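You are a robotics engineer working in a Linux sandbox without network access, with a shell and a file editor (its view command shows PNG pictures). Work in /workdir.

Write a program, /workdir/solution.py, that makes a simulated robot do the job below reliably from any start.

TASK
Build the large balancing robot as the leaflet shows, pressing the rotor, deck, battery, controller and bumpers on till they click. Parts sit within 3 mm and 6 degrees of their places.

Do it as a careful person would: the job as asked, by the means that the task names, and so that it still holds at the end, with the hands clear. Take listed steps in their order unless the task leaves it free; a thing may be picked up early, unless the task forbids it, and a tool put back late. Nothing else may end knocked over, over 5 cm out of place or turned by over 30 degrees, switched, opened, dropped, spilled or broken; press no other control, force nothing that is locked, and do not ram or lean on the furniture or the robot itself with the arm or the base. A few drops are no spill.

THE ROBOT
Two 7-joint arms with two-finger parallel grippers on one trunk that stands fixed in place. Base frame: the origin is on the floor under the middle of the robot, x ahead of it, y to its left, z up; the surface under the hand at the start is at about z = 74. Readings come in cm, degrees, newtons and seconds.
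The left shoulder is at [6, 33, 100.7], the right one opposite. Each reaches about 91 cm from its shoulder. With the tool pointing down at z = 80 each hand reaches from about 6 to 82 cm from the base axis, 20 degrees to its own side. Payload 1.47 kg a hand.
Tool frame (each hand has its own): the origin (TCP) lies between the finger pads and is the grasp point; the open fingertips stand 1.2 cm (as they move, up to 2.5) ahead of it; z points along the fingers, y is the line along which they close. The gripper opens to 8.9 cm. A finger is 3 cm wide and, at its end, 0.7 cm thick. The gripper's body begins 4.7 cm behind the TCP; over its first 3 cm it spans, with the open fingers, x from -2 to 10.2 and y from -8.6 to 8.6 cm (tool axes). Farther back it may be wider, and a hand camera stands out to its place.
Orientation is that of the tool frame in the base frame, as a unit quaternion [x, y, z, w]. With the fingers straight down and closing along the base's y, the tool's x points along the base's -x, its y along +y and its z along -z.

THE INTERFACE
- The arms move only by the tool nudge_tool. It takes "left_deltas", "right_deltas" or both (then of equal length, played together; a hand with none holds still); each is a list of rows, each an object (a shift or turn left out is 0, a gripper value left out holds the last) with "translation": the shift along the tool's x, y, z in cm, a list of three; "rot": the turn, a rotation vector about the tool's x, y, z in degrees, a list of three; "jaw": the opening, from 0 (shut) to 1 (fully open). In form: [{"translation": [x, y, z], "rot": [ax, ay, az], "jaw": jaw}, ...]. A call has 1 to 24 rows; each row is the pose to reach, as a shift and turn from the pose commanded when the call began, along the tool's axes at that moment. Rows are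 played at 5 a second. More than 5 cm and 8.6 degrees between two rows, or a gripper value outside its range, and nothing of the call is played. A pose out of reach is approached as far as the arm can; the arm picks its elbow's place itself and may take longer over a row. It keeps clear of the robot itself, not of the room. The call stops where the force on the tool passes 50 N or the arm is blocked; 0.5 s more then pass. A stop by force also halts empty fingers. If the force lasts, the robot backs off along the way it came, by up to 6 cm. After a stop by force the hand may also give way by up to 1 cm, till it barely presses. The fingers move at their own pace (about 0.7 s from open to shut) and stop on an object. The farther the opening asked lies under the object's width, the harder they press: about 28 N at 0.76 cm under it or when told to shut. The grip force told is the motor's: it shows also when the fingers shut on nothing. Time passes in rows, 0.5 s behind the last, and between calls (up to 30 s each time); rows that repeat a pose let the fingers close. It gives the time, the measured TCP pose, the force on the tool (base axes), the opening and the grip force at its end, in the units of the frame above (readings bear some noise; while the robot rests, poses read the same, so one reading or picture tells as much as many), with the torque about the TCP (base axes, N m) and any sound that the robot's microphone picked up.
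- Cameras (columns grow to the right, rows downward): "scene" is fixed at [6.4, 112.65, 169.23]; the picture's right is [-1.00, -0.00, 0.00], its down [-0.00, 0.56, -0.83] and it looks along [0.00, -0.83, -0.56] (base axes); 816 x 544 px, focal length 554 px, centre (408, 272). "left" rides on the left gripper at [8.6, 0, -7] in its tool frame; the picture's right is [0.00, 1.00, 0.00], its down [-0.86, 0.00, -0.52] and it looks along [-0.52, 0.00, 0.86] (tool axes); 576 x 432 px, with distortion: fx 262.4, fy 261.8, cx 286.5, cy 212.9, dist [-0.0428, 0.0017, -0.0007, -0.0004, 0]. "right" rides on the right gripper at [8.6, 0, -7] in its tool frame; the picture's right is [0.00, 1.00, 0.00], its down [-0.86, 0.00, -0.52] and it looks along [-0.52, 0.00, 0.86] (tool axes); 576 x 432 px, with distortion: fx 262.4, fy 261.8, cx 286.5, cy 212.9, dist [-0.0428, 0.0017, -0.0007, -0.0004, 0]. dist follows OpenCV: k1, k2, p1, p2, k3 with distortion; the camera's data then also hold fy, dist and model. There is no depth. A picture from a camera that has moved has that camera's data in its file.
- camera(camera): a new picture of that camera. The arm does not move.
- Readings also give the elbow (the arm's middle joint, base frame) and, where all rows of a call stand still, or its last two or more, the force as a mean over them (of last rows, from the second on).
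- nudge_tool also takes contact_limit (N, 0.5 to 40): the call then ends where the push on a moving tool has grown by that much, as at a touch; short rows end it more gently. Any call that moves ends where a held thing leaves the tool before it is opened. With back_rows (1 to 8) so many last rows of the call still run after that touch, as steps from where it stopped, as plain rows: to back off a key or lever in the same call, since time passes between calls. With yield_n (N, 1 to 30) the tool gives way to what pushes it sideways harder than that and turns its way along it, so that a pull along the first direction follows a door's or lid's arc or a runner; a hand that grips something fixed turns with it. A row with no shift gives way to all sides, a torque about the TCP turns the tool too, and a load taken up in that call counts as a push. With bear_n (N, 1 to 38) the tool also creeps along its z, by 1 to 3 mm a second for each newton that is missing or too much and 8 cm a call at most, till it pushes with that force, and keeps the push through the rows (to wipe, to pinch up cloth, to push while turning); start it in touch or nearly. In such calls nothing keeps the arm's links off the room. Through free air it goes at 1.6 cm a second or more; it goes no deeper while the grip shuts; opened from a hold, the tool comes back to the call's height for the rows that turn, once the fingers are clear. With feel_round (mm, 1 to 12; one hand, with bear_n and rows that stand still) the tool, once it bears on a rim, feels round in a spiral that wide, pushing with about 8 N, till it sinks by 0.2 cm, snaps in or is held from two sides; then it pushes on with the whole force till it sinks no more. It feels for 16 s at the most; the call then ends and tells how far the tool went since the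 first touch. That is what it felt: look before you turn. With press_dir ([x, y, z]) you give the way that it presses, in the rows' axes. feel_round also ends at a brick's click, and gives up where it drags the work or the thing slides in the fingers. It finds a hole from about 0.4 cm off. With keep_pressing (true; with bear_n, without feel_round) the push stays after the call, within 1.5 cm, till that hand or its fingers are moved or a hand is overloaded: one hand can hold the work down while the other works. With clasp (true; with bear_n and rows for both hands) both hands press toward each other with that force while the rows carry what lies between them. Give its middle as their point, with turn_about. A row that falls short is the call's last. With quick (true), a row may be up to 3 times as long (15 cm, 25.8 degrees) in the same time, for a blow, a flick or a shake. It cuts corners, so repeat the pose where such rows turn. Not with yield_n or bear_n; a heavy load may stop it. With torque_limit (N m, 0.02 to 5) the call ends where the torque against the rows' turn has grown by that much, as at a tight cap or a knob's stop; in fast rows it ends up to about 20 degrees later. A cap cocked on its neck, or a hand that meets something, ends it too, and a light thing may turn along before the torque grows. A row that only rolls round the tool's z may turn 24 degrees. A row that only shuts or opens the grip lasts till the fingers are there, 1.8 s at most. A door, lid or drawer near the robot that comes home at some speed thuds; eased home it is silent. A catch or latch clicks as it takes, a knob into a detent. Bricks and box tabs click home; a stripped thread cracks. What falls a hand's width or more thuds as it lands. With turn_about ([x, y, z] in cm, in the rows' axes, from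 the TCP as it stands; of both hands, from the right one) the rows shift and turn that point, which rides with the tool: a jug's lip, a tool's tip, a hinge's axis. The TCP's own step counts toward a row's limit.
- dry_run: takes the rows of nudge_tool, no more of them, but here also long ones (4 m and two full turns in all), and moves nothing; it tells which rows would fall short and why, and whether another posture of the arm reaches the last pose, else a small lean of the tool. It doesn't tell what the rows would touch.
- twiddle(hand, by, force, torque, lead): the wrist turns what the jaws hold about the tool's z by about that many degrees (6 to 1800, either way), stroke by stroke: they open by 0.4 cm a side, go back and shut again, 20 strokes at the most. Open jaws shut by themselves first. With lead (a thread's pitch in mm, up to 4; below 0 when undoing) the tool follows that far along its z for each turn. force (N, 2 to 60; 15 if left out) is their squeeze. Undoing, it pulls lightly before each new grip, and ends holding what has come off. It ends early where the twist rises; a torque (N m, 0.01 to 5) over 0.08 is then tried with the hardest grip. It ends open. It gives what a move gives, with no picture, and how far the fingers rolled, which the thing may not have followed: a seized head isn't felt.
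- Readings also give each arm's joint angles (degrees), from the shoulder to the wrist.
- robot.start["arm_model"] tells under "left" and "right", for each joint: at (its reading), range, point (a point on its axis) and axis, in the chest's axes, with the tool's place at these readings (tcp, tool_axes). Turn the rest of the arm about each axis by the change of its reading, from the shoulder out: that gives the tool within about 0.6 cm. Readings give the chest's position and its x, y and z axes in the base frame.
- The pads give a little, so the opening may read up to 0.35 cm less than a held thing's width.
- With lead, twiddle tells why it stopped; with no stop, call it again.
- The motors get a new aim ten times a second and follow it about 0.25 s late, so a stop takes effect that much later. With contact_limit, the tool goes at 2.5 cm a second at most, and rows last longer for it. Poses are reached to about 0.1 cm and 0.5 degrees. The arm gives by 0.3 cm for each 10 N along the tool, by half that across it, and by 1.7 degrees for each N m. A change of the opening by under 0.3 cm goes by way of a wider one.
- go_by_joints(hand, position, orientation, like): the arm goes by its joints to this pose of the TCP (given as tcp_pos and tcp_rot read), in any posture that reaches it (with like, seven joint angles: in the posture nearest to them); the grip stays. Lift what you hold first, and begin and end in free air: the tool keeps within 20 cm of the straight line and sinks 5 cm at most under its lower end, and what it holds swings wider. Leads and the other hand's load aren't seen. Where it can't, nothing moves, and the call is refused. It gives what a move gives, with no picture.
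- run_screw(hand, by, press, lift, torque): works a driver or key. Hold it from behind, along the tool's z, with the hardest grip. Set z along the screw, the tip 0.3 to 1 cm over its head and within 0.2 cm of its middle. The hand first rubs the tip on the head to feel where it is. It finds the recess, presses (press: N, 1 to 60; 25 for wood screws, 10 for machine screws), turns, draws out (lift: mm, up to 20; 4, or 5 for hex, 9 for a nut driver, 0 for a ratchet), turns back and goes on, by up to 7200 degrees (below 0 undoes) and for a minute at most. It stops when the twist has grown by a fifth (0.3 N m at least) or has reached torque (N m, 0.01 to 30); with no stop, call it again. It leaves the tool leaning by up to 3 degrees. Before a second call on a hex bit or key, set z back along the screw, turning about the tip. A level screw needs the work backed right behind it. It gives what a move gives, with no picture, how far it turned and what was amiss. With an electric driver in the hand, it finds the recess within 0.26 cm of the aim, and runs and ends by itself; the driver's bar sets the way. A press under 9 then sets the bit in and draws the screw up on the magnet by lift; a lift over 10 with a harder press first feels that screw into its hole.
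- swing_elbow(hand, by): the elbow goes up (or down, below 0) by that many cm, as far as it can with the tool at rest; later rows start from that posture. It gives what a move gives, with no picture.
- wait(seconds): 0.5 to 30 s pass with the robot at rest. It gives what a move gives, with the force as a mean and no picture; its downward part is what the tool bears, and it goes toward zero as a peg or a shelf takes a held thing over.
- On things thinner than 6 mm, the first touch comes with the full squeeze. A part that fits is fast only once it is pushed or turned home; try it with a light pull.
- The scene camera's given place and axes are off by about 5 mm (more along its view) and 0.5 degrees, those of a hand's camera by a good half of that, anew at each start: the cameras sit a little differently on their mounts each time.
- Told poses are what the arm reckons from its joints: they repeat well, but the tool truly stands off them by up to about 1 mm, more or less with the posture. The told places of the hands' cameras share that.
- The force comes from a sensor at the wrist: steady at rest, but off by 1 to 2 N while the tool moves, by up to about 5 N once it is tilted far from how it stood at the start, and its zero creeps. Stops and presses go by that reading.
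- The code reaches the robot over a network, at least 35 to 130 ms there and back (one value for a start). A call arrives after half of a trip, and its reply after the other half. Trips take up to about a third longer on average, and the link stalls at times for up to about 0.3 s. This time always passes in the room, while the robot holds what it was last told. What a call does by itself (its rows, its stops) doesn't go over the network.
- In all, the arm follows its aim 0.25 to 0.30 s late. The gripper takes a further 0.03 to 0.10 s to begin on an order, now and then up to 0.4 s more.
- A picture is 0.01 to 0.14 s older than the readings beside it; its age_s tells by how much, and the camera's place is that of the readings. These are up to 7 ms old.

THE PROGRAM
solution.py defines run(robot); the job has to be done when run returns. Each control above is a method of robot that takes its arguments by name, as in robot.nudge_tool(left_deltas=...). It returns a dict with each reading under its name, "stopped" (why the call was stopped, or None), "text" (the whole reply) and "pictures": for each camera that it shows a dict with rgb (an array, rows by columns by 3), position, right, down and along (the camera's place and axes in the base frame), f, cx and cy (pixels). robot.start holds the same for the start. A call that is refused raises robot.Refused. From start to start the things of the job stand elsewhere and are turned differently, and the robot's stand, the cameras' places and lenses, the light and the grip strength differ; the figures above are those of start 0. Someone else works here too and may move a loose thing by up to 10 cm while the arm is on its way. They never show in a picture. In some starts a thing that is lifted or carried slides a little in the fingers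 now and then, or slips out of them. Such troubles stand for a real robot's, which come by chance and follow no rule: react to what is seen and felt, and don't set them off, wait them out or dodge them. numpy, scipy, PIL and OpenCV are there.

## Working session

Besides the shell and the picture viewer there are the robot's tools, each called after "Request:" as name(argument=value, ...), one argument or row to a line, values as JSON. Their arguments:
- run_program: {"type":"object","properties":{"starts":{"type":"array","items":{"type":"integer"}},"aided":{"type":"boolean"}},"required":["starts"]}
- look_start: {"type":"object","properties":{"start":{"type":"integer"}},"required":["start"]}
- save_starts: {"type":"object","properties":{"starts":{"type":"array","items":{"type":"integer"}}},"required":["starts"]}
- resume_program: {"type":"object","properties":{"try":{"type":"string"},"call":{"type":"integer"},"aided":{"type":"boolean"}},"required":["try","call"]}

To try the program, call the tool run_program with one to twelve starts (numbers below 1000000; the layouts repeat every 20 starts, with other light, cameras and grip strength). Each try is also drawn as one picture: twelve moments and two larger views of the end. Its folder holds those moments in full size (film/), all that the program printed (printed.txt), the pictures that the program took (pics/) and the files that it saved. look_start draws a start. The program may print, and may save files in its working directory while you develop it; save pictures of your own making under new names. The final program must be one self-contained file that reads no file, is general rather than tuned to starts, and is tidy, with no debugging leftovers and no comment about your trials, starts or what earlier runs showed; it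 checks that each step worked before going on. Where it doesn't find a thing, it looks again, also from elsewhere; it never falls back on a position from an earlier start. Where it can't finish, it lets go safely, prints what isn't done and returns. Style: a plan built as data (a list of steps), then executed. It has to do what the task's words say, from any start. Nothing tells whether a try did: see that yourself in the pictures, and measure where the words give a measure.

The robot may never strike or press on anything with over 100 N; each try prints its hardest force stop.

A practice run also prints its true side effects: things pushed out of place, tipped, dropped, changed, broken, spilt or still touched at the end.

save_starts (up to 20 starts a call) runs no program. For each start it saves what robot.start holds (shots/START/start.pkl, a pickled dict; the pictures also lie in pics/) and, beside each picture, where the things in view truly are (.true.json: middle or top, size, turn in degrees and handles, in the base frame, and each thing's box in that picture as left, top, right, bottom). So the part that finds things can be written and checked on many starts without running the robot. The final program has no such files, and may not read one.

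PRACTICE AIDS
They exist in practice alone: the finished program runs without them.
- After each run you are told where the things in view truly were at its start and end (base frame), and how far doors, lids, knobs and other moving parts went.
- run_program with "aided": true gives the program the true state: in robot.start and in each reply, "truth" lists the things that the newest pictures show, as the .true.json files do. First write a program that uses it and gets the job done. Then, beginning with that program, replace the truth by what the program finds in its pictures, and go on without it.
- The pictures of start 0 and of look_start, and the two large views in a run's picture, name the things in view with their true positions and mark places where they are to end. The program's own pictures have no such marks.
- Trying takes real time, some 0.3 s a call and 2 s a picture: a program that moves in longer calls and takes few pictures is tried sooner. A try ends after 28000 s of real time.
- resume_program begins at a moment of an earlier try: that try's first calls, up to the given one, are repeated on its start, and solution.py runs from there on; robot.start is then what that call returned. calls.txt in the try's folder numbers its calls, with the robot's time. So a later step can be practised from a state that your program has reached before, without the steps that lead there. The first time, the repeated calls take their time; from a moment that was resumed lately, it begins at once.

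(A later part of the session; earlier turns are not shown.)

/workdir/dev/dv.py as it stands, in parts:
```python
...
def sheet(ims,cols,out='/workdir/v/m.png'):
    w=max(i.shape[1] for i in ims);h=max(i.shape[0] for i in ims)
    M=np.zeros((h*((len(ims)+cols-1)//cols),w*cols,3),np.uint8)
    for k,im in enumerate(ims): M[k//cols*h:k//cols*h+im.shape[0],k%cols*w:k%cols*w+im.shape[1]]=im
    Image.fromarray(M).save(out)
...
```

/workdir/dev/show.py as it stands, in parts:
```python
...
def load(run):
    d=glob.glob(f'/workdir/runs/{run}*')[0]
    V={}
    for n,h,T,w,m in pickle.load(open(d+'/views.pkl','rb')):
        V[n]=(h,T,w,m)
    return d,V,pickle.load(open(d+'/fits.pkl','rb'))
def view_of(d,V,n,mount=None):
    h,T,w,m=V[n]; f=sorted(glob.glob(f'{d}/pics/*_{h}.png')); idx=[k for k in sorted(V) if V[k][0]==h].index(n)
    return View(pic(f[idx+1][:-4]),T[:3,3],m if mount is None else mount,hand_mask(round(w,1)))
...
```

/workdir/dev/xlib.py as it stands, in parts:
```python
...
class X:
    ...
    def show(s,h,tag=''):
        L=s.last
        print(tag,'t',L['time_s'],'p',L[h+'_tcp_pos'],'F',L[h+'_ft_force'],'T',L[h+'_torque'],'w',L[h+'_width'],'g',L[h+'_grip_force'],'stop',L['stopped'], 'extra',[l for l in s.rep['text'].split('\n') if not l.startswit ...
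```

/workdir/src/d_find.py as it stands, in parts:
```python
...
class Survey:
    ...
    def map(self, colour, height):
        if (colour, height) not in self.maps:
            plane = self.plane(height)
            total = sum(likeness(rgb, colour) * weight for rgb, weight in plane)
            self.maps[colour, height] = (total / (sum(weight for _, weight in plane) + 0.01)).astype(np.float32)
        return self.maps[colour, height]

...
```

Request:
run_program(
  starts=[0],
  aided=true,
)

```text
start 0: the program crashed; ended at 769 s after 480 calls; force stops 0; side effects: none; picture: runs/013_start0/film.png
truly, at the start (base frame, cm): cube floor plate middle [53.2, 5.8, 81.5], turned -97.0 degrees; slotted post middle [43.0, 18.3, 81.4], turned -90.0 degrees; slotted post middle [47.6, 18.3, 81.4], turned -90.0 degrees; slotted post middle [52.2, 18.3, 81.4], turned -90.0 degrees; slotted post middle [56.8, 18.3, 81.4], turned -90.0 degrees; plain face middle [39.2, 33.2, 81.2], turned -65.0 degrees; plain face middle [44.2, 35.6, 81.2], turned -65.0 degrees; blue drive face middle [48.6, 37.6, 81.2], turned -65.0 degrees; blue drive face middle [53.7, 39.9, 81.2], turned -65.0 degrees; cube top plate middle [51.8, -17.3, 74.9], turned -178.0 degrees; brass rotor middle [35.2, -8.0, 74.7], turned 114.0 degrees; orange deck middle [30.6, -22.0, 74.8], turned -85.0 degrees; black battery middle [52.5, -41.7, 77.2], turned -174.0 degrees; green controller middle [34.7, -30.5, 75.0], turned -156.0 degrees; round bumper middle [42.4, -29.0, 74.7], turned 125.0 degrees; round bumper middle [67.6, -30.2, 74.7], turned 163.0 degrees
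truly, at the end (base frame, cm): cube floor plate middle [53.1, 5.7, 81.5], turned -96.0 degrees; slotted post middle [58.9, -1.5, 81.6], turned 174.0 degrees; slotted post middle [60.3, 11.4, 81.6], turned -96.0 degrees; slotted post middle [47.4, 12.8, 81.6], turned -97.0 degrees; slotted post middle [46.0, -0.1, 81.7], turned -101.0 degrees; plain face middle [51.9, 5.8, 87.8], turned -19.0 degrees; plain face middle [54.4, 16.6, 76.2], turned -40.0 degrees; blue drive face middle [52.5, -0.2, 81.6], turned 174.0 degrees; blue drive face middle [58.9, 5.0, 81.6], turned -96.0 degrees; cube top plate middle [53.2, 5.7, 88.9], turned -96.0 degrees; brass rotor middle [53.1, 5.7, 77.4], turned 136.0 degrees; orange deck middle [53.2, 5.7, 79.6], turned -96.0 degrees; black battery middle [55.1, 5.4, 82.5], turned -96.0 degrees; green controller middle [51.3, 5.9, 80.5], turned -97.0 degrees; round bumper middle [58.9, -1.5, 89.0], turned -163.0 degrees; round bumper middle [47.4, 12.8, 89.1], turned -22.0 degrees
Traceback (most recent call last):
  File "solution.py", line 983, in run
    thing,g,seat=x.choose(step)
                 ~~~~~~~~^^^^^^
  File "solution.py", line 921, in choose
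    log('choose',step.kind,round(best[0],2),best[2].arm.name,'rel yaw',round(tool_yaw(best[2].tool)))
                                            ~~~~^^^
IndexError: tuple index out of range
```

```bash
cd /workdir; grep -E "=====|choose|>>|PLACED|off|hold|snap|heard|reach|feel" runs/013_start0/trace.txt | sed -e 's/^  #.*heard/heard/' | cut -c1-200 | tail -n +22
```

```text
   >> press 16 above seat 0.08 push 0.7
PLACED deck (-0.02 -0.02 4.88 | 0.17 -0.10 0.10) plan (0.00 0.08 4.80 | 0.00 0.00 0.00)
===== battery real 167
choose battery 1.51 right rel yaw 0
prior (-0.03 -0.02 6.14 | -179.95 0.01 179.65) hold (-0.06 -0.00 6.16 | -179.72 0.01 179.67)
hold (0.03 0.01 6.12 | -179.74 -0.01 179.75)
off [-0.308 -0.052  0.556  0.093 -0.131  0.394]
hold (0.03 -0.00 6.12 | -179.71 -0.02 179.63)
off [ 0.019  0.059  0.01  -0.002 -0.147 -0.14 ]
   >> entry above seat 0.77 push 1.4
heard: snap CONTACT row 15
   >> press 10 above seat 0.20 push 1.7
PLACED battery (-0.10 2.01 5.50 | -0.20 -0.53 -0.21) plan (0.00 2.02 5.20 | 0.00 0.00 0.00)
===== controller real 219
choose controller 3.16 right rel yaw -90
prior (-0.04 -0.00 2.66 | 89.89 -0.11 -179.66) hold (-0.10 0.04 2.67 | 91.05 0.05 -179.52)
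hold (0.09 -0.03 2.70 | 89.79 -0.13 -179.59)
off [-0.002  0.214  0.642  0.036  0.231  0.022]
hold (-0.04 -0.00 2.66 | 89.89 -0.11 -179.66)
off [ 0.067 -0.132  0.037 -0.064  0.176 -0.065]
   >> entry above seat 0.81 push 0.3
heard: snap stopped in row 3 (right hand): it sank and bears again, or is held from two sides; the commanded pose is now the measured one
   >> feel above seat 0.35 push 0.6
   >> touch above seat 0.35 push 0.5
PLACED controller (-0.02 -1.97 5.48 | -0.01 -0.08 0.13) plan (-0.00 -1.90 5.20 | 0.00 0.00 0.00)
===== post real 274
choose post 1.55 left rel yaw -90
prior (-0.06 -0.06 11.86 | 89.67 -0.39 179.71) hold (-0.06 -0.06 11.86 | 89.67 -0.39 179.71)
hold (-0.07 -0.00 11.89 | 89.75 -0.25 179.60)
off [ 0.075  0.044  0.602 -0.015 -0.126 -0.763]
hold (-0.06 0.00 11.89 | 89.87 -0.22 179.60)
off [-0.034 -0.039  0.036 -0.129 -0.151  0.202]
   >> entry above seat 12.22 push 0.0
   >> slide above seat 1.01 push 0.3
   >> touch above seat 0.02 push 0.4
   >> press 8 above seat 0.01 push 0.9
PLACED post (-6.53 -6.48 1.69 | 0.06 -0.20 -0.37) plan (-6.50 -6.50 1.66 | 0.00 0.00 0.00)
===== post real 343
choose post 1.59 left rel yaw 180
prior (-0.10 -0.01 11.82 | 0.14 -0.22 -179.96) hold (-0.09 -0.00 11.83 | 0.33 -0.25 -179.82)
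hold (-0.12 0.02 11.82 | 0.19 -0.20 -179.92)
off [ 0.144 -0.052  0.423  0.546 -0.203  0.163]
hold (-0.12 0.03 11.83 | 0.24 -0.24 -179.95)
off [-0.005  0.067 -0.051 -0.055 -0.173  0.135]
   >> entry above seat 12.22 push -0.2
   >> slide above seat 0.98 push -0.2
   >> touch above seat -0.13 push 0.5
   >> press 8 above seat -0.13 push 0.7
PLACED post (6.48 -6.52 1.51 | 0.05 -0.11 0.10) plan (6.50 -6.50 1.66 | 0.00 0.00 0.00)
===== post real 413
choose post 2.86 left rel yaw -90
prior (0.05 -0.08 11.73 | 89.60 -0.48 -179.95) hold (0.09 -0.03 11.75 | 89.73 -0.40 -179.96)
hold (0.02 -0.00 11.77 | 89.83 -0.26 179.87)
off [-0.013 -0.186  0.473 -0.339 -0.091 -0.369]
hold (0.01 -0.00 11.77 | 89.78 -0.28 179.85)
off [-0.034  0.027 -0.024  0.144  0.028  0.164]
   >> entry above seat 12.19 push -0.3
   >> slide above seat 0.99 push 0.1
   >> touch above seat -0.10 push 0.9
   >> press 8 above seat -0.10 push 1.0
PLACED post (6.49 6.52 1.55 | -89.92 -0.09 0.19) plan (6.50 6.50 1.66 | -90.00 0.00 0.00)
===== post real 482
choose post 1.95 left rel yaw 180
prior (-0.11 -0.05 11.84 | 0.29 -0.24 -179.67) hold (-0.09 -0.01 11.86 | 0.19 -0.27 -179.71)
hold (-0.12 0.01 11.87 | 0.19 -0.34 -179.85)
off [-0.082 -0.092  0.566 -0.32   0.343 -0.181]
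hold (-0.12 0.01 11.87 | 0.22 -0.35 -179.83)
off [ 0.05  -0.041 -0.061 -0.234 -0.156 -0.238]
   >> entry above seat 12.13 push 0.4
   >> slide above seat 1.07 push 1.1
   >> touch above seat -0.08 push 1.4
   >> press 8 above seat -0.08 push 1.4
PLACED post (-6.48 6.55 1.52 | 0.46 -0.02 -0.34) plan (-6.50 6.50 1.66 | 0.00 0.00 0.00)
===== drive face real 557
choose drive face 2.0 left rel yaw 180
prior (-0.03 0.16 12.76 | -0.14 -0.20 179.10) hold (-0.29 -0.07 12.75 | -0.19 -0.31 -179.36)
hold (-0.40 -0.01 12.78 | 0.35 -0.44 -179.88)
off [-0.377  0.116  0.39   0.918  0.488 -0.56 ]
hold (-0.38 -0.03 12.78 | 0.40 -0.38 -179.84)
off [ 0.069  0.064 -0.015  0.078 -0.23  -0.319]
   >> entry above seat 10.84 push -0.3
   >> slide above seat 1.02 push 0.0
   >> touch above seat -0.09 push 0.5
   >> press 8 above seat -0.13 push 0.3
PLACED drive face (-0.01 6.48 1.35 | 0.19 0.30 0.08) plan (0.00 6.50 1.66 | 0.00 0.00 0.00)
===== drive face real 633
choose drive face 1.44 left rel yaw 0
prior (-0.05 0.08 12.67 | -179.90 0.08 -179.53) hold (-0.18 0.05 12.68 | -179.59 0.28 -179.74)
hold (-0.23 0.03 12.71 | 179.82 0.30 179.84)
off [ 0.139 -0.105  0.637 -0.767 -0.25   0.208]
hold (-0.18 0.05 12.70 | -179.98 0.25 -179.99)
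off [-0.112 -0.043 -0.003 -0.027  0.382 -0.12 ]
   >> entry above seat 11.99 push 0.8
  #300 l t=454.2 n=3 w=None {'bear_n': 8, 'feel_round': 3} -> 52.50 -0.71 92.29 err [-0.05 -0.04  7.99 -0.28 -0.9   0.46] F [ 0.2  0.  -1.7] w 0.27 g 25 the left tool went since the first touch: [0.01
   >> feel above seat 4.00 push 0.1
   >> slide above seat 0.97 push 0.0
   >> touch above seat -0.01 push 0.2
   >> press 8 above seat -0.01 push 0.7
PLACED drive face (6.48 -0.09 1.25 | -90.04 0.85 0.03) plan (6.50 0.00 1.66 | -90.00 0.00 0.00)
===== plain face real 723
choose plain face 0.84 left rel yaw 180
prior (0.05 -0.06 12.74 | 0.02 0.47 -179.69) hold (-0.02 -0.07 12.76 | 0.32 0.42 -179.56)
hold (-0.20 0.04 12.73 | -0.20 0.30 -179.91)
off [ 0.123 -0.089  0.722 -0.175 -0.151 -0.199]
hold (-0.15 0.04 12.73 | -0.11 0.40 -179.92)
off [-0.073 -0.002 -0.074 -0.223  0.236  0.234]
   >> entry above seat 12.26 push 1.7
  #332 l t=513.2 n=3 w=None {'bear_n': 8, 'feel_round': 3} -> 46.84 6.13 99.59 err [ 0.02 -0.11  0.84  0.51  0.45 -3.73] F [-0.8  4.5  9.5] w 0.27 g 25 the left tool went since the first touch: [0.14,
   >> feel above seat 11.42 push 10.5
   >> slide above seat 11.31 push 0.4
   >> press 8 above seat 11.24 push 1.6
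PLACED plain face (-0.00 -6.49 1.72 | 0.80 -0.00 -0.82) plan (0.00 -6.50 1.66 | 0.00 0.00 0.00)
===== plain face real 829
choose plain face 0.57 left rel yaw 180
prior (0.01 0.05 12.67 | 0.08 0.06 179.75) hold (-0.10 -0.00 12.67 | 0.43 -0.01 -179.90)
hold (0.00 0.21 12.66 | -0.82 -0.08 178.75)
off [-0.053 -0.003  0.428 -0.709  0.501  0.903]
hold (0.16 0.16 12.67 | -0.75 0.07 179.08)
off [ 0.148  0.06   0.015  0.471 -0.237 -0.308]
   >> entry above seat 12.01 push 0.7
  #358 l t=565.4 n=3 w=None {'bear_n': 8, 'feel_round': 3} -> 53.72 12.25 99.34 err [-0.04 -0.09  0.99 -0.53 -1.02 -3.55] F [3.6 2.2 7.1] w 0.32 g 25 the left tool went since the first touch: [0.02, 0
   >> feel above seat 11.02 push 7.3
   >> slide above seat 10.86 push -0.9
   >> press 8 above seat 10.73 push 0.8
PLACED plain face (-6.45 -0.01 1.98 | 92.91 -0.37 -3.05) plan (-6.50 0.00 1.66 | 90.00 0.00 0.00)
===== top real 958
choose top 0.79 right rel yaw 0
prior (0.04 -0.00 2.92 | 179.84 -0.15 180.00) hold (0.05 0.04 2.93 | 179.71 -0.06 -179.94)
heard: thud
hold (0.04 0.04 2.93 | 179.69 -0.32 -179.95)
off [-0.068  0.23   0.312  0.101  0.065  0.711]
hold (0.04 0.05 2.93 | 179.64 -0.31 -179.93)
off [-0.018 -0.175  0.342  0.135  0.014  0.474]
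   >> entry above seat 0.41 push 1.8
   >> press 8 above seat 0.41 push 2.0
PLACED top (-0.06 0.02 14.10 | -0.26 -0.99 -1.05) plan (0.00 0.00 13.76 | 0.00 0.00 0.00)
===== bumper real 1037
choose bumper 4.64 left rel yaw -135
prior (-0.01 0.00 2.71 | 45.22 0.10 179.98) hold (0.00 0.02 2.71 | 45.22 0.11 179.95)
hold (-0.02 0.04 2.72 | 45.22 0.14 179.93)
off [ 0.131  0.008  0.091  0.343  0.114 -0.124]
hold (-0.02 0.04 2.72 | 45.22 0.13 179.94)
off [-0.055  0.042  0.11   0.298 -0.126  0.017]
   >> entry above seat 0.02 push 0.4
   >> press 10 above seat 0.01 push 0.6
   >> press 16 above seat 0.01 push 1.0
   >> press 24 above seat -0.24 push 0.8
   >> press 34 above seat -0.26 push 3.7
PLACED bumper (-6.50 -6.53 14.01 | 45.00 0.07 0.15) plan (-6.50 -6.50 14.06 | 45.00 0.00 0.00)
===== bumper real 1188
choose bumper 4.67 right rel yaw -90
prior (0.00 0.00 2.68 | 90.06 0.12 179.90) hold (0.03 0.03 2.68 | 90.06 0.16 179.90)
heard: thud stopped (right hand): the held thing left the tool; the commanded pose is now the measured one
hold (0.00 0.00 2.68 | 90.06 0.12 179.90)
off [-0.047 -0.156  0.266  0.256 -0.4    0.354]
hold (0.00 0.00 2.68 | 90.06 0.12 179.90)
off [ 0.015 -0.062 -0.009  0.17   0.096  0.375]
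   >> entry above seat 0.41 push 0.6
   >> press 10 above seat 0.41 push 0.9
   >> press 16 above seat 0.41 push 1.5
   >> press 24 above seat 0.43 push 0.8
   >> press 34 above seat 0.43 push 1.4
PLACED bumper (6.43 -6.27 12.85 | 90.00 0.42 -0.05) plan (6.50 -6.50 14.06 | 90.00 0.00 0.00)
===== bumper real 1294
choose bumper 4.98 right rel yaw -75
prior (-0.05 -0.00 2.69 | 105.18 -0.12 179.98) hold (-0.03 0.02 2.68 | 105.18 -0.08 179.99)
hold (-0.22 0.02 2.64 | 105.18 -0.07 179.92)
off [ 0.096 -0.314  0.355  0.101 -0.212  0.056]
hold (-0.22 0.00 2.64 | 105.18 -0.09 179.92)
off [-0.014 -0.054 -0.009 -0.116  0.306  0.138]
   >> entry above seat 0.34 push 0.9
   >> press 10 above seat -0.07 push 1.9
   >> press 16 above seat -0.07 push 2.0
   >> press 24 above seat -0.08 push 2.5
   >> press 34 above seat -0.19 push 28.3
PLACED bumper (6.52 6.48 14.03 | 75.00 -0.00 -0.06) plan (6.50 6.50 14.06 | 75.00 0.00 0.00)
===== bumper real 1442
```

View /workdir/runs/013_start0/film.png

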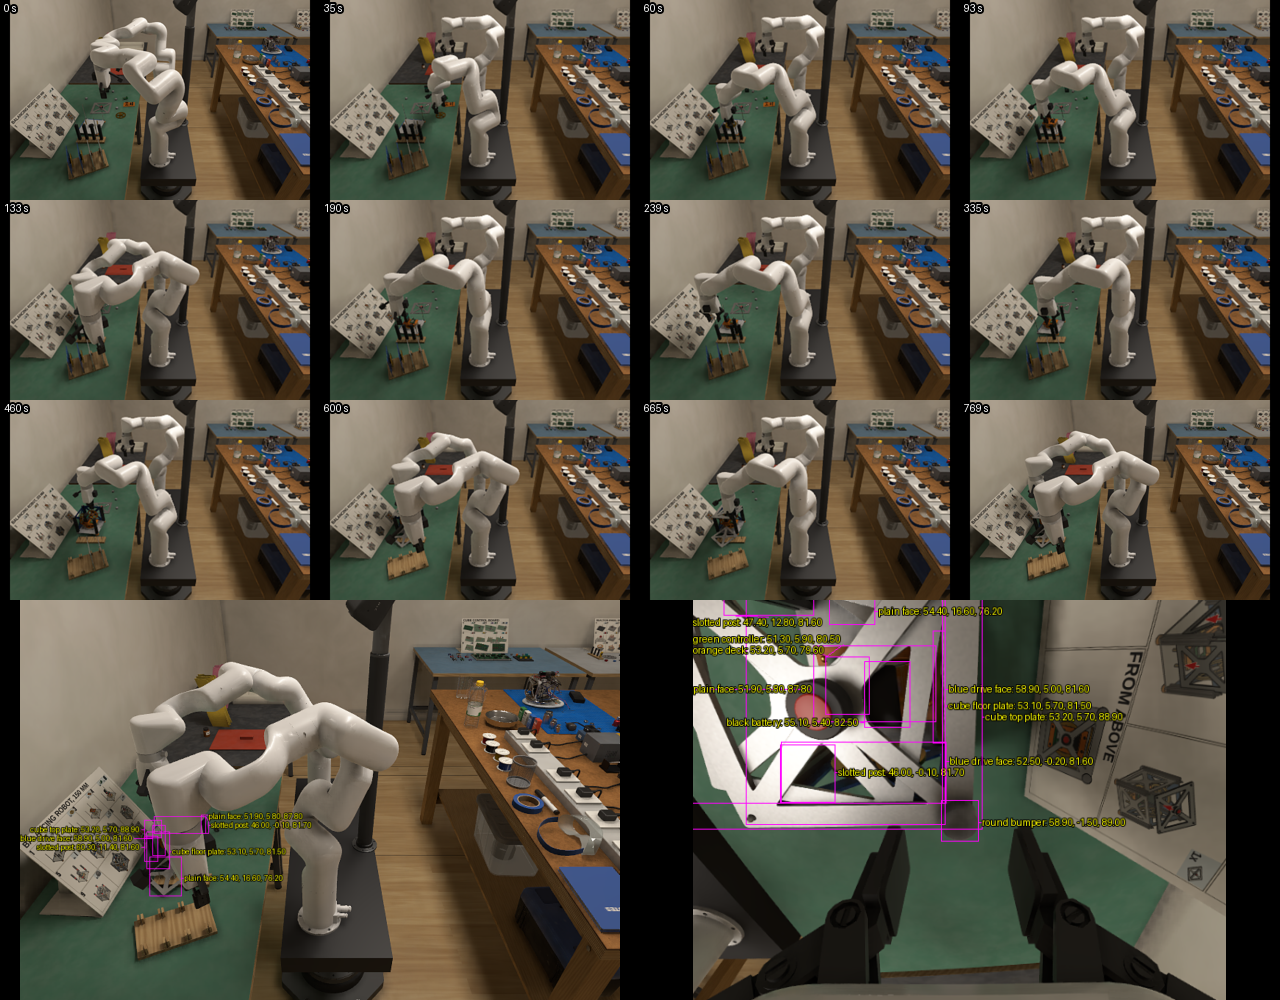

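```bash
cd /workdir
grep -E "look|fit|=====" runs/013_start0/trace.txt | awk '/=====/{n++} n>=9 && n<=12' | cut -c1-140 | sed -e 's/look.*/look/' | paste -sd' ' | sed -e 's/ #/\n#/g' -e 's/  */ /g' -e 's/moved \[[^]]*\]//g'| cut -c1-260; grep -E "#(300|332|358) " runs/013_start0/trace.txt | cut -c150-
```

```text
===== drive face real 557 
#252 l look fit drive face x1 share 0.78 (54.16 39.85 75.22 | -65.46 0.07 -0.68)  
#256 l look fit drive face x1 share 0.74 (54.36 40.21 75.23 | -65.47 0.12 0.95)  
#261 l look fit drive face x1 share 0.78 (59.74 5.34 88.69 | -97.06 0.51 1.04)  fit floor x9 share 0.82 (53.12 5.72 74.02 | -96.51 0.02 0.12)  
#266 l look fit drive face x1 share 0.76 (59.64 4.87 88.31 | -96.85 -0.25 0.23)  fit floor x9 share 0.82 (53.13 5.68 74.04 | -96.53 -0.02 0.15)  
#273 l look 
#278 l look fit floor x9 share 0.80 (53.09 5.69 73.96 | -96.49 -0.04 0.16)  fit drive face x1 share 0.88 (59.53 4.97 75.33 | -96.30 0.27 0.25)  ===== drive face real 633 
#282 l look fit drive face x1 share 0.68 (49.30 37.88 75.10 | -65.61 0.04 0.66)  
#286 l look fit drive face x1 share 0.85 (49.34 37.76 75.09 | -66.05 -0.11 0.58)  
#291 l look fit drive face x1 share 0.93 (52.22 -0.65 88.85 | 173.79 -0.17 -0.75)  fit floor x10 share 0.75 (53.07 5.69 73.95 | -96.42 -0.02 0.08)  
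#293 l look fit drive face x1 share 0.93 (52.47 -0.73 88.19 | 173.55 0.37 0.06)  fit floor x10 share 0.72 (53.07 5.70 73.93 | -96.33 -0.09 -0.01)  
#299 l look 
#303 l look 
#308 l look fit floor x10 share 0.71 (53.09 5.63 73.92 | -96.52 0.06 0.12)  fit drive face x1 share 0.81 (52.27 -0.80 75.16 | 173.44 0.97 -0.02)  ===== plain face real 723 
#312 l look fit plain face x1 share 0.92 (39.16 33.10 75.17 | -65.52 -0.08 0.06)  
#316 l look fit plain face x1 share 0.91 (39.18 33.19 75.15 | -65.87 0.02 0.30)  
#321 l look fit plain face x1 share 0.86 (46.55 6.37 88.74 | -96.71 -0.16 -0.11)  fit floor x11 share 0.79 (53.11 5.75 73.77 | -96.51 -0.01 0.07)  
#326 l look fit plain face x1 share 0.86 (46.69 6.54 87.96 | -96.28 0.24 -0.18)  fit floor x11 share 0.77 (53.15 5.73 73.78 | -96.51 -0.00 0.04)  
#331 l look 
#334 l look 
#339 l look fit floor x11 share 0.74 (53.14 5.70 73.80 | -96.45 0.03 0.00)  fit plain face x1 share 0.45 (46.69 6.43 75.52 | -95.65 0.03 -0.81)  ===== plain face real 829 
#343 l look fit plain face x1 share 0.90 (44.24 35.38 75.21 | -65.42 -0.03 0.00)  
#347 l look fit plain face x1 share 0.94 (44.27 35.51 75.21 | -65.94 0.05 0.36)  
#352 l look fit plain face x1 share 0.45 (53.77 12.09 88.69 | -5.49 0.41 -0.71)  fit floor x12 share 0.53 (53.10 5.63 74.00 | -96.39 -0.00 0.09)  
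#354 l look fit plain face x1 share 0.46 (53.97 12.16 88.26 | -6.66 -0.36 0.50)  fit floor x12 share 0.54 (53.10 5.66 73.98 | -96.35 0.03 0.12)  
#357 l look 
#360 l look 
#365 l look fit floor x12 share 0.37 (53.09 5.61 73.93 | -96.47 0.02 0.03)  fit plain face x1 share 0.57 (53.80 12.02 75.91 | -3.56 -0.40 -3.04) 
 25 the left tool went since the first touch: [0.01, 0.07, -7.78]
25 the left tool went since the first touch: [0.14, 0.01, -0.81]
 the left tool went since the first touch: [0.02, 0.16, -1.01]
```

```bash
cd /workdir/dev && cat > crop.py <<'E'
# usage: crop.py run cols scale x0,y0,x1,y1 N... (crop given in the turned picture)
from show import *
d,V,F=load(sys.argv[1]); cols,S=int(sys.argv[2]),float(sys.argv[3]); ims=[]
for a in sys.argv[4:]:
    if ',' in a: x0,y0,x1,y1=map(int,a.split(',')); continue
    v=view_of(d,V,int(a)); im=np.clip(255*(np.clip(v.image,0,None)/220.)**0.65,0,255).astype(np.uint8)[::-1,::-1][y0:y1,x0:x1]
    im=cv2.resize(im,None,fx=S,fy=S,interpolation=cv2.INTER_CUBIC); cv2.putText(im,a,(3,12),0,0.45,(255,255,0)); ims.append(im)
sheet(ims,cols)
E
python crop.py 013 4 1.7 170,130,430,432 326 331 334 339 266 293 299 354
```

```text
(no output)
```

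View /workdir/v/m.png

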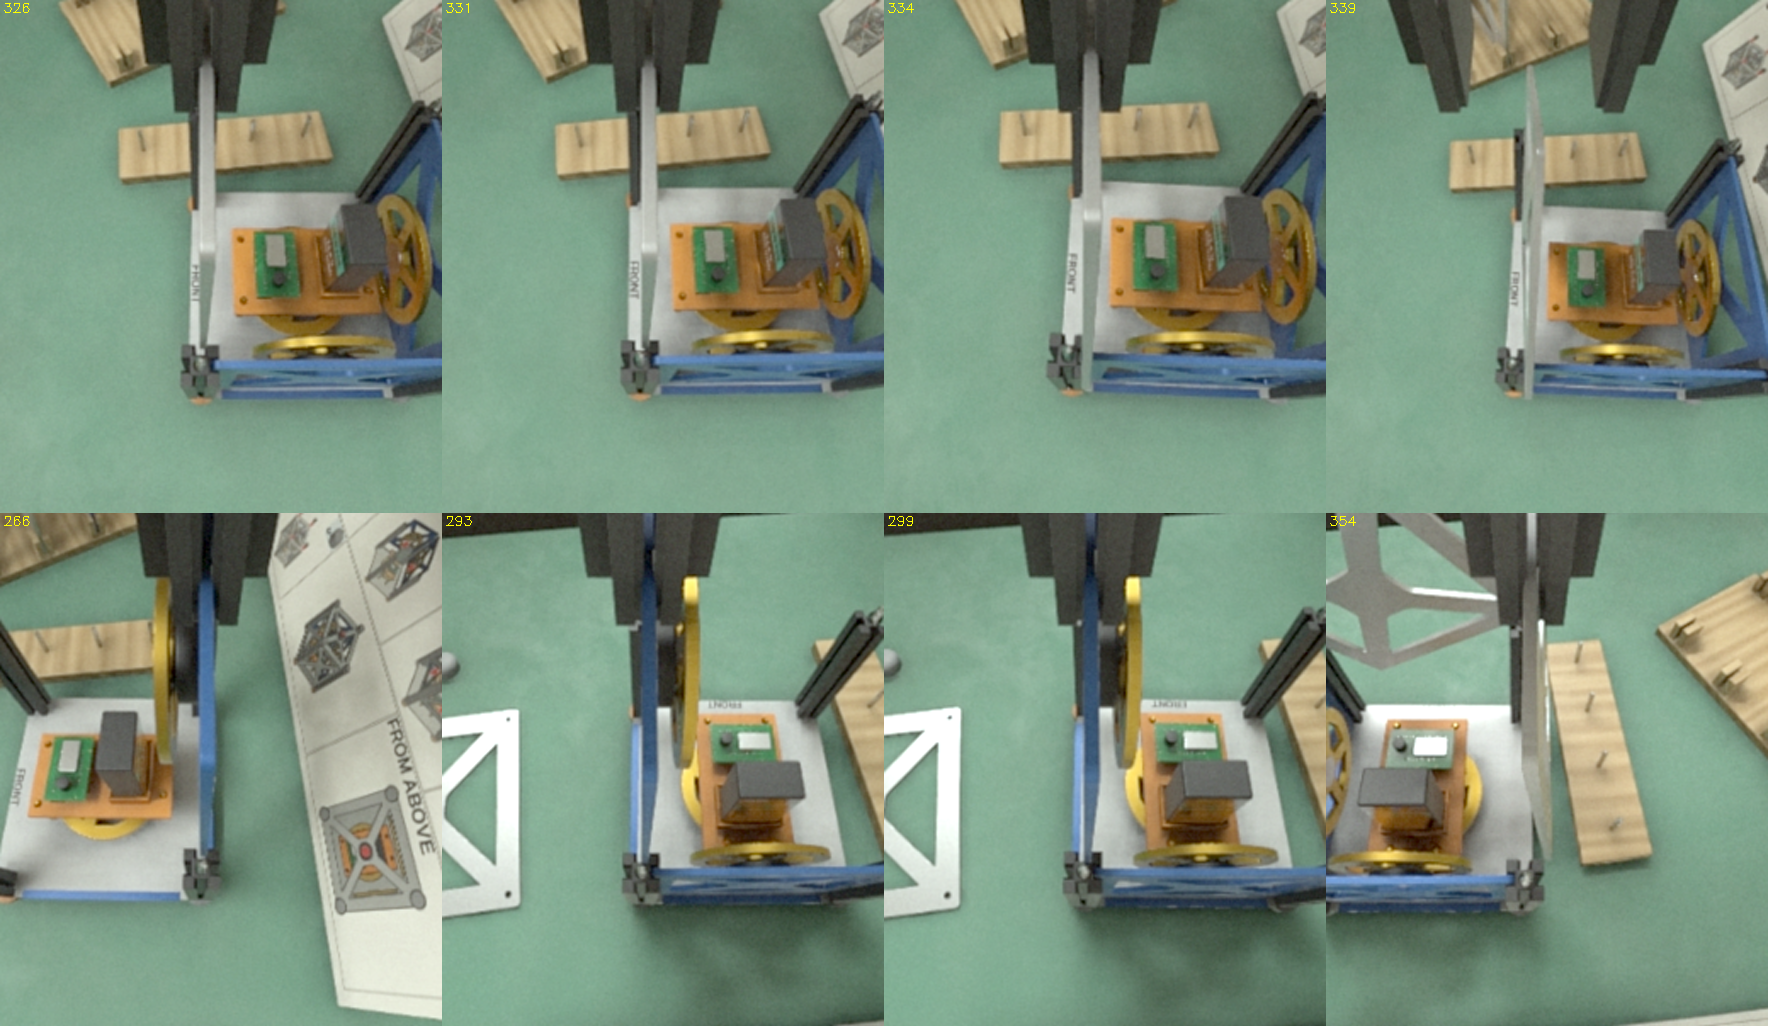

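```bash
cd /workdir && awk '/=====/{n++} n>=13 && n<=16' runs/013_start0/trace.txt | grep -E "#|=====" | grep -v look | sed -e 's/err \[[^]]*\]//' -e "s/{'contact_limit': /{/" | cut -c1-170 | sed -n '1,200p' | awk 'NR>=8' | grep -nE "thud|joints|w=0|=====|\{15" | cut -c1-190; grep look runs/013_start0/trace.txt | tail -22 | cut -c1-12 | tr -d '\n'; tail -4 runs/013_start0/printed.txt
```

```text
1:  #373 r t=589.0 n=3 w=0  -> 51.76 -17.40 76.92  F [ 0.1 -1.   0.2] w 2.59 g 28
2:  #375 r t=591.1 n=6 w=None {15} -> 51.76 -17.38 79.91  F [ 0.4 -1.1 -2.2] w 2.59 g 28
4:  #377 r t=594.6 joints -> [53.11, 5.57, 93.44] [38.3, 28.7, 1.5, 83.5, -1.0, 67.9, -43.3] F [0.5, -1.0, -1.9] w 2.59
5:  #378 r t=595.4 n=1 w=None  -> 53.09 5.57 92.95  F [ 0.4 -1.  -2. ] w 2.59 g 28 heard: thud
16:===== bumper real 1037
17:  #393 r t=618.9 joints -> [31.95, -52.03, 105.96] [-34.9, -30.8, -1.0, 130.2, -0.5, 80.5, 0.7] F [0.6, -1.1, -0.5] w 5.48
18:  #394 l t=622.3 joints -> [39.6, -16.65, 93.11] [55.4, 26.7, 0.7, 87.1, -0.4, 66.1, 4.8] F [0.3, 0.2, 0.1] w 3.27
23:  #400 l t=631.3 n=3 w=0  -> 39.51 -16.64 76.72  F [0.4 0.2 0.4] w 2.16 g 28
24:  #402 l t=633.5 n=7 w=None {15} -> 39.44 -16.63 79.72  F [0.3 0.3 0.1] w 2.16 g 28
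26:  #404 l t=637.2 joints -> [47.44, 12.69, 93.26] [29.1, 0.7, -3.0, 122.0, 0.0, 57.5, 19.6] F [0.1, 0.0, 0.1] w 2.16
42:===== bumper real 1188
43:  #424 l t=672.9 joints -> [31.94, 52.07, 105.99] [-35.1, -30.8, -1.0, 130.1, -0.4, 80.5, 0.5] F [0.5, 0.4, 0.3] w 5.24
44:  #425 r t=675.0 joints -> [47.13, -41.51, 92.96] [-11.6, -6.8, -0.1, 130.9, 0.1, 56.0, -5.4] F [0.3, -0.9, -0.7] w 5.48
49:  #431 r t=683.6 n=3 w=0  -> 47.21 -41.35 76.68  F [ 0.2 -0.9 -0.7] w 2.19 g 28
50:  #433 r t=685.8 n=6 w=None {15} -> 47.21 -41.37 79.71  F [ 0.3 -1.  -0.9] w 2.19 g 28
52:  #435 r t=689.2 joints -> [45.86, -0.22, 93.27] [37.4, 10.7, 2.2, 109.6, -0.7, 59.9, -43.6] F [0.7, -0.9, -0.6] w 0.0 heard: thud stopped (right hand): the held thing le
67:===== bumper real 1294
68:  #454 r t=723.6 joints -> [42.49, -28.91, 93.02] [6.4, -17.3, 0.0, 141.0, -0.1, 56.3, -2.0] F [0.5, -1.0, -0.6] w 5.21
73:  #460 r t=732.2 n=3 w=0  -> 42.48 -29.16 76.68  F [ 0.5 -1.  -0.4] w 2.08 g 28
74:  #462 r t=734.4 n=6 w=None {15} -> 42.47 -29.14 79.71  F [ 0.6 -0.9 -0.9] w 2.08 g 28
76:  #464 r t=737.8 joints -> [58.85, -1.54, 93.18] [29.9, 30.0, 1.2, 81.9, -0.9, 68.0, -52.5] F [0.0, -1.1, -0.7] w 2.13
  #379 r loo  #383 r loo  #387 r loo  #392 r loo  #397 l loo  #401 l loo  #406 l loo  #409 l loo  #415 l loo  #423 l loo  #428 r loo  #432 r loo  #437 r loo  #442 r loo  #445 r loo  #453 r loo  #457 r loo  #461 r loo  #466 r loo  #469 r loo  #472 r loo  #480 r loo  File "solution.py", line 921, in choose
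    log('choose',step.kind,round(best[0],2),best[2].arm.name,'rel yaw',round(tool_yaw(best[2].tool)))
                                            ~~~~^^^
IndexError: tuple index out of range
```

```bash
cd /workdir/dev && python crop.py 013 5 1.25 140,20,440,400 379 387 392 406 415 428 432 437 461 466; grep -E "#(428|432|457|461) " -A1 ../runs/013_start0/trace.txt | grep fit | cut -c1-160
```

```text
     fit bumper x1 share 0.94 (47.21 -41.41 74.00 | -96.24 -0.00 0.00) moved [ 0.01  0.01 -0.    0.   -0.   -0.  ]
     fit bumper x1 share 0.79 (47.25 -41.38 74.00 | -96.39 -0.07 0.03) moved [ 0.03  0.03  0.   -0.   -0.04 -0.  ]
     fit bumper x1 share 0.81 (42.42 -29.07 73.99 | -96.58 0.00 0.00) moved [ 0.07  0.03 -0.01  0.    0.   -0.  ]
     fit bumper x1 share 0.62 (42.45 -29.19 74.00 | -96.68 0.02 0.04) moved [ 0.02  0.02  0.    0.   -0.03  0.  ]
```

View /workdir/v/m.png

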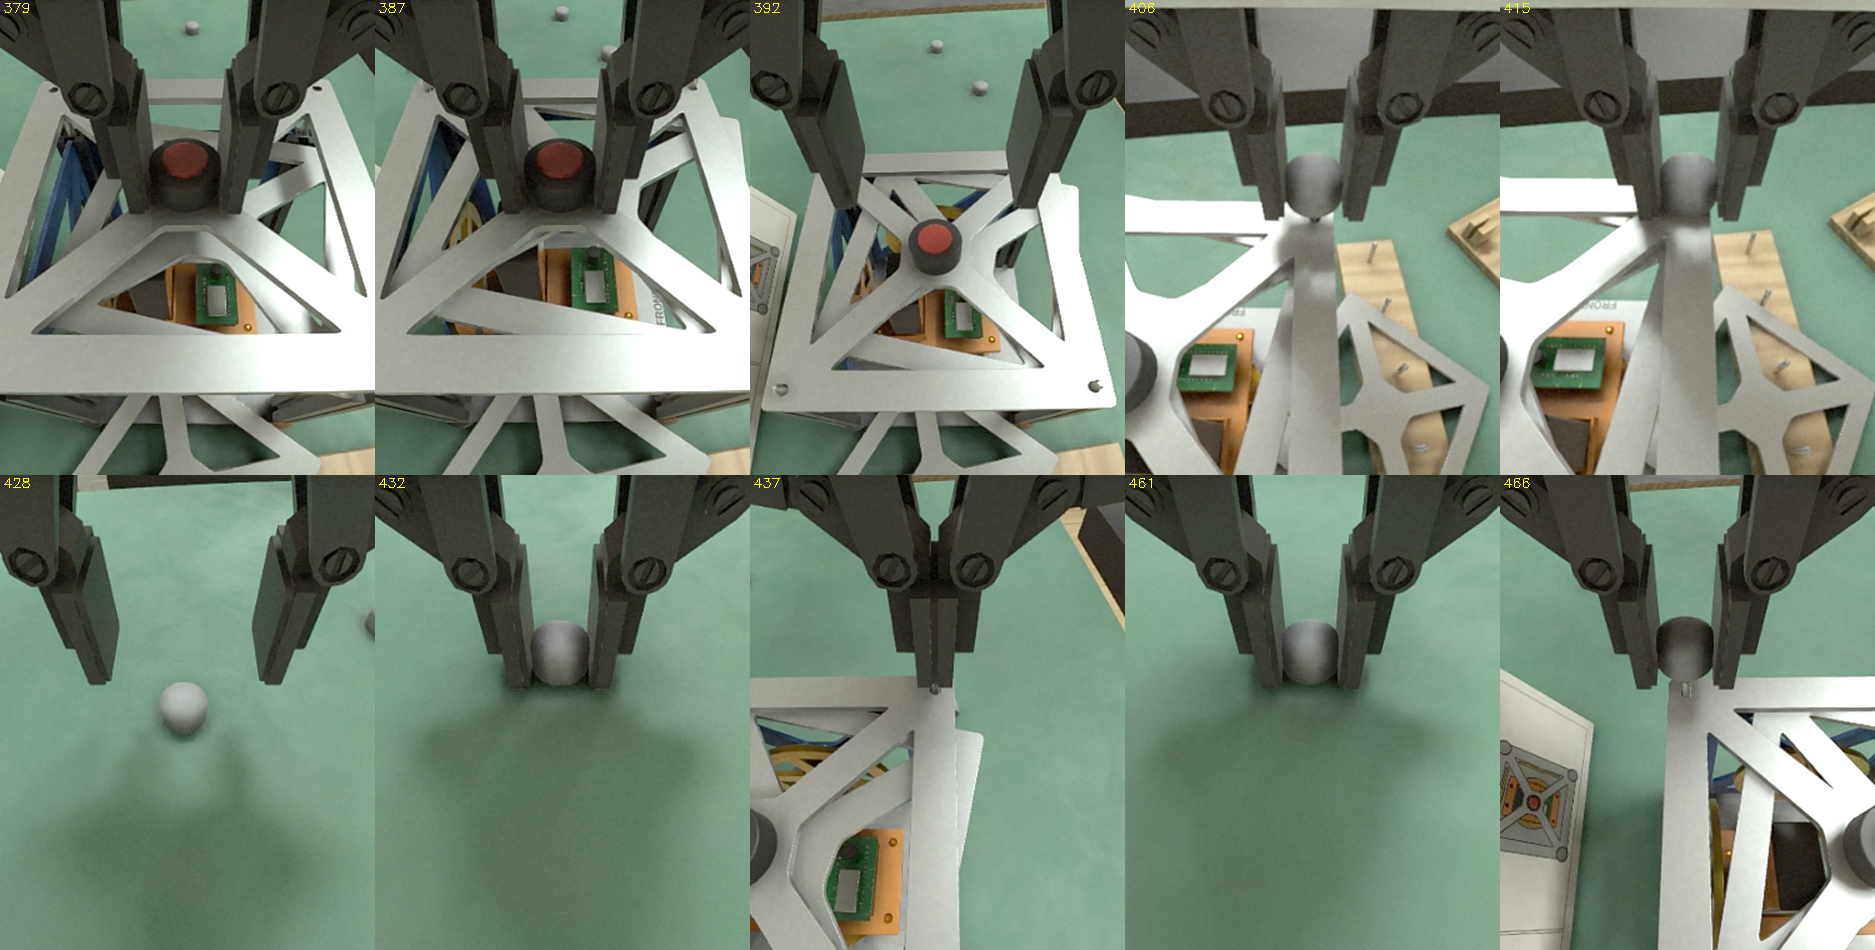

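```bash
cd /workdir && cat dev/pfit.py; grep -E "mount" runs/009_start0/trace.txt runs/012_start0/trace.txt runs/013_start0/trace.txt; grep -E "fit floor" runs/013_start0/trace.txt | awk '{print $3,$5,$8}' | tr '\n' ';'
```

```text
from data import *
def B(kind,p):
    if kind=='floor':
        z=p['z']; S=p['side']
        so=[box(0,0,S,S,z-p['t'],z,'white'),box(0,p['sy'],p['sl'],p['sw'],z-.01,z+.01,'blue'),box(p['sy'],0,p['sw'],p['sl'],z-.01,z+.01,'blue'),
            disc(0,0,p['md'],p['m0'],p['m1'],'black'),disc(0,0,.4,2.4,4.2,'unsure')]
        for x,y in CORNERS: so+=[disc(x,y,2.2,0,1.4,'orange'),disc(x,y,.5,z,15,'unsure'),box(x,y,1.7,1.7,z-.01,z+.02,'unsure')]
        for s in(-1,1):
            for x,y in((p['bx'],p['by']),(p['fx'],p['fy'])): so+=[disc(s*x,y,p['sd'],z,p['sh'],'brass'),disc(s*x,y,.4,p['sh'],p['sh']+.8,'unsure')]
        return so
    if kind=='top':
        return crossed_frame(p['side'],p['bar'],p['brace'],p['hub'],p['t']-.02,p['t'],'grey')+[disc(0,0,p['kd'],.3,p['kh'],'black'),disc(0,0,p['rd'],p['kh'],p['rh'],'red')]
    if kind=='rotor': return [disc(0,0,p['d'],0,p['t'],'brass'),disc(0,0,p['hd'],.4,p['h'],'brass'),disc(0,0,p['bd'],p['h']-.01,p['h']+.01,'black')]
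    if kind=='deck':
        return [box(0,0,p['w'],p['l'],0,p['t'],'orange'),*walls(0,p['by'],p['bw'],p['bl'],.2,.3,p['bh'],'orange'),box(0,p['cy'],p['cw'],p['cl'],.3,p['ch'],'black'),
           box(0,p['y1'],p['w1'],p['l1'],p['t'],p['h'],'black'),box(0,p['y2'],p['w2'],p['l1'],p['t'],p['h'],'black')]
    if kind=='controller':
        z=p['z']
        return [box(0,0,p['w'],p['l'],p['z0'],z,'board'),box(0,.75,2.1,.45,0,p['z0'],'black'),box(0,-.75,p['hw'],p['hl'],0,p['z0'],'black'),box(p['cx'],0,p['cw'],p['cl'],z,p['ch'],'grey'),disc(p['kx'],0,p['kd'],z,p['kh'],'black')]
    if kind=='bumper': return [disc(0,0,p['d'],0,p['h1'],'grey'),disc(0,0,p['d2'],.9,p['h2'],'grey'),disc(0,0,1.2,1.2,p['h3'],'grey')]
    if kind=='battery': return [box(0,0,p['w'],p['l'],0,p['h'],'black')]
    if kind=='post': return [box(0,0,.8,.8,0,p['h'],'black')]+[box(x*(p['w']-p['c']),y*(p['w']-p['c']),p['c'],p['c'],0,p['h'],'black') for x in(-.5,.5) for y in(-.5,.5)]
    if kind=='post rack' or kind=='face rack': return [box(0,0,p['w'],p['l'],0,p['h'],'wood')]
    if kind in('plain face','drive face'):
        c='steel' if kind=='plain face' else 'blue'; U=pose(z=p['h']/2,roll=90); t=p['t']/2
        so=[box(0,s*(p['h']-p['bar'])/2,p['w'],p['bar'],-t,t,c,U) for s in(-1,1)]+[box(s*(p['w']-p['bar'])/2,0,p['bar'],p['h'],-t,t,c,U) for s in(-1,1)]
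        so+=[box(0,0,15.4,p['brace'],-t,t,c,U@pose(yaw=y)) for y in(45,-45)]+[box(0,0,p['hub'],p['hub'],-t,t,c,U)]
        if kind=='drive face': so+=[disc(0,0,p['d'],p['w0'],p['w1'],'brass',U),disc(0,0,3.4,t,p['w0'],'black',U)]
        return so
P0={'floor':dict(z=1.7,side=14.6,t=.3,sy=7.05,sl=10.4,sw=.5,md=3.5,m0=1.7,m1=2.5,bx=1.4,by=4.05,fx=2.,fy=-4.05,sd=.6,sh=4.8),
 'top':dict(side=14.6,bar=1.6,brace=1.5,hub=3.6,t=.3,kd=2.4,kh=1.7,rd=1.5,rh=1.9),'rotor':dict(d=7.6,t=.4,hd=2.,h=1.5,bd=.55),
 'deck':dict(w=5.6,l=9.1,t=.4,by=2.,bw=3.9,bl=2.5,bh=1.6,cy=2.,cw=2.,cl=.75,ch=.42,y1=-1.25,y2=-2.75,w1=2.55,w2=3.85,l1=.85,h=1.2),
 'controller':dict(w=4.2,l=2.6,z0=.9,z=1.06,hw=3.4,hl=.45,cx=-.8,cw=2.,cl=1.1,ch=1.3,kx=1.1,kd=.8,kh=2.1),
 'bumper':dict(d=2.2,h1=1.,d2=1.9,h2=1.3,h3=1.4),'battery':dict(w=3.4,l=2.,h=6.4),'post':dict(w=1.6,c=.6,h=12.1),
 'post rack':dict(w=4.4,l=18.,h=1.4),'face rack':dict(w=13.,l=20.5,h=1.2),
 'plain face':dict(w=12.1,h=12.1,t=.3,bar=1.15,brace=1.5,hub=3.6),'drive face':dict(w=12.1,h=12.1,t=.3,bar=1.15,brace=1.5,hub=3.6,d=7.6,w0=1.1,w1=1.5)}
from scipy.spatial import cKDTree
def mk(kind,p):
    so=B(kind,p); sh=Shape(so,0.12); E=np.array([e for s in so for e in s.edges])
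    cnt=[int(round(np.linalg.norm(b-a)/0.12)) for a,b in E]
    sh.idx=np.repeat(np.arange(len(E)),cnt); sh.fr=np.concatenate([(np.arange(c)+.5)/c for c in cnt if c])[:,None]; sh.tree=cKDTree(sh.points); sh.E=E
    return sh
sets=[]
for run,s in [('004_start0',0)]+[(f'007_start{s}',s) for s in (0,1,9,13,6)]:
    for h in('left','right'):
        sc=truth_things(s)
        if s==0: sc+=[thing('bumper',39.5,-16.7,0),thing('bumper',47.2,-41.4,0)]
        sets.append(dict(run=run,h=h,sc=sc,V=views_of(run,h),m=np.eye(4)))
for it in range(3):
    SH={k:mk(k,p) for k,p in P0.items()}
    for d in sets:
        for t in d['sc']: t.shape=SH[t.kind]
        if it!=1:
            d['m']=calibrate(d['V'],[t for t in d['sc'] if t.kind in('floor','top','rotor','deck')],d['sc'],d['m'],(6,3,2) if it==0 else (2,))
    for kind,p in P0.items():
        names=list(p); sh=SH[kind]
        dE=np.array([(np.array([e for s in B(kind,{**p,n:p[n]+.001}) for e in s.edges])-sh.E)/.001 for n in names])
        blocks=[]
        for d in sets:
            for t in d['sc']:
                if t.kind!=kind: continue
                near=[v for v in d['V'] if np.linalg.norm(v.pose[:3,3]-t.pose[:3,3])<(25 if kind in('controller','bumper','rotor','deck','battery') else 45)]
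                rows=[]
                for v in near:
                    e=Edges(v,t,d['sc'])
                    if len(e)<10: continue
                    X,g,o,c=e.measure((6,3,2)[it]); i=sh.tree.query(e.local)[1]
                    D=dE[:,sh.idx[i],0]*(1-sh.fr[i])+dE[:,sh.idx[i],1]*sh.fr[i]
                    rows.append((np.einsum('pnc,nc->np',D,g@t.pose[:3,:3]),twist_columns(t.pose,X,g),o,c))
                if rows: blocks.append((t,*map(np.concatenate,zip(*rows))))
        if not blocks: continue
        n=len(names); A=np.zeros((sum(len(b[3]) for b in blocks),n+6*len(blocks))); r=0
        for k,b in enumerate(blocks):
            A[r:r+len(b[3]),:n]=b[1]; A[r:r+len(b[3]),n+6*k:n+6*k+6]=b[2]; r+=len(b[3])
        tilt=.5 if kind in('post','plain face','drive face') else .01
        sig=np.array([.3]*n+[1,1,.002,tilt,tilt,3]*len(blocks))
        o=np.concatenate([b[3] for b in blocks]);c=np.concatenate([b[4] for b in blocks])
        st=robust_solve(A,o,c,sig,np.zeros(len(sig)),(2.5,1.2,.8)[it])
        for k,b in enumerate(blocks): b[0].pose=b[0].pose@twist(st[n+6*k:n+6*k+6])
        for k,nm in enumerate(names): p[nm]+=st[k]
        if it==2: print(kind,{k:round(float(v),2) for k,v in p.items()},'mad',round(float(np.median(np.abs((o-A@st)[c>.2]))),2),'clear',round(float(np.mean(c>.2)),2))
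for d in sets: print(d['run'],d['h'],untwist(d['m']))
pickle.dump([(d['run'],d['h'],d['m'],[v.pose for v in d['V']],[(t.kind,t.pose) for t in d['sc']]) for d in sets],open('/workdir/v/sets.pkl','wb'))
runs/009_start0/trace.txt:mount right [-0.031  0.022  0.142  0.146  0.191  0.139]
runs/009_start0/trace.txt:mount left [ 0.185  0.349  0.195  0.216 -0.334 -0.224]
runs/012_start0/trace.txt:mount right [-0.024  0.044  0.139  0.174  0.204  0.138]
runs/012_start0/trace.txt:mount left [ 0.195  0.315  0.207  0.194 -0.345 -0.255]
runs/013_start0/trace.txt:mount right [-0.043  0.029  0.156  0.133  0.228  0.124]
runs/013_start0/trace.txt:mount left [ 0.196  0.329  0.197  0.211 -0.33  -0.246]
x1 0.82 73.88;x1 0.78 73.87;x1 0.79 73.86;x2 0.74 73.87;x2 0.75 73.87;x2 0.74 73.86;x3 0.76 73.89;x3 0.76 73.92;x3 0.84 73.87;x4 0.72 73.82;x4 0.71 73.81;x4 0.72 73.81;x5 0.90 73.92;x5 0.90 73.89;x5 0.84 73.91;x6 0.82 73.99;x6 0.82 74.03;x6 0.75 73.93;x7 0.81 74.00;x7 0.81 73.98;x7 0.70 73.94;x8 0.83 73.96;x8 0.82 73.97;x8 0.76 73.92;x9 0.82 74.02;x9 0.82 74.04;x9 0.80 73.96;x10 0.75 73.95;x10 0.72 73.93;x10 0.71 73.92;x11 0.79 73.77;x11 0.77 73.78;x11 0.74 73.80;x12 0.53 74.00;x12 0.54 73.98;x12 0.37 73.93;x13 0.21 74.14;x13 0.27 73.82;x13 0.28 73.84;x14 0.39 74.36;x14 0.38 74.35;x14 0.41 74.32;x15 0.39 74.22;x15 0.39 74.22;x15 0.47 74.20;x16 0.42 74.21;x16 0.41 74.21;x16 0.41 74.26;
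```

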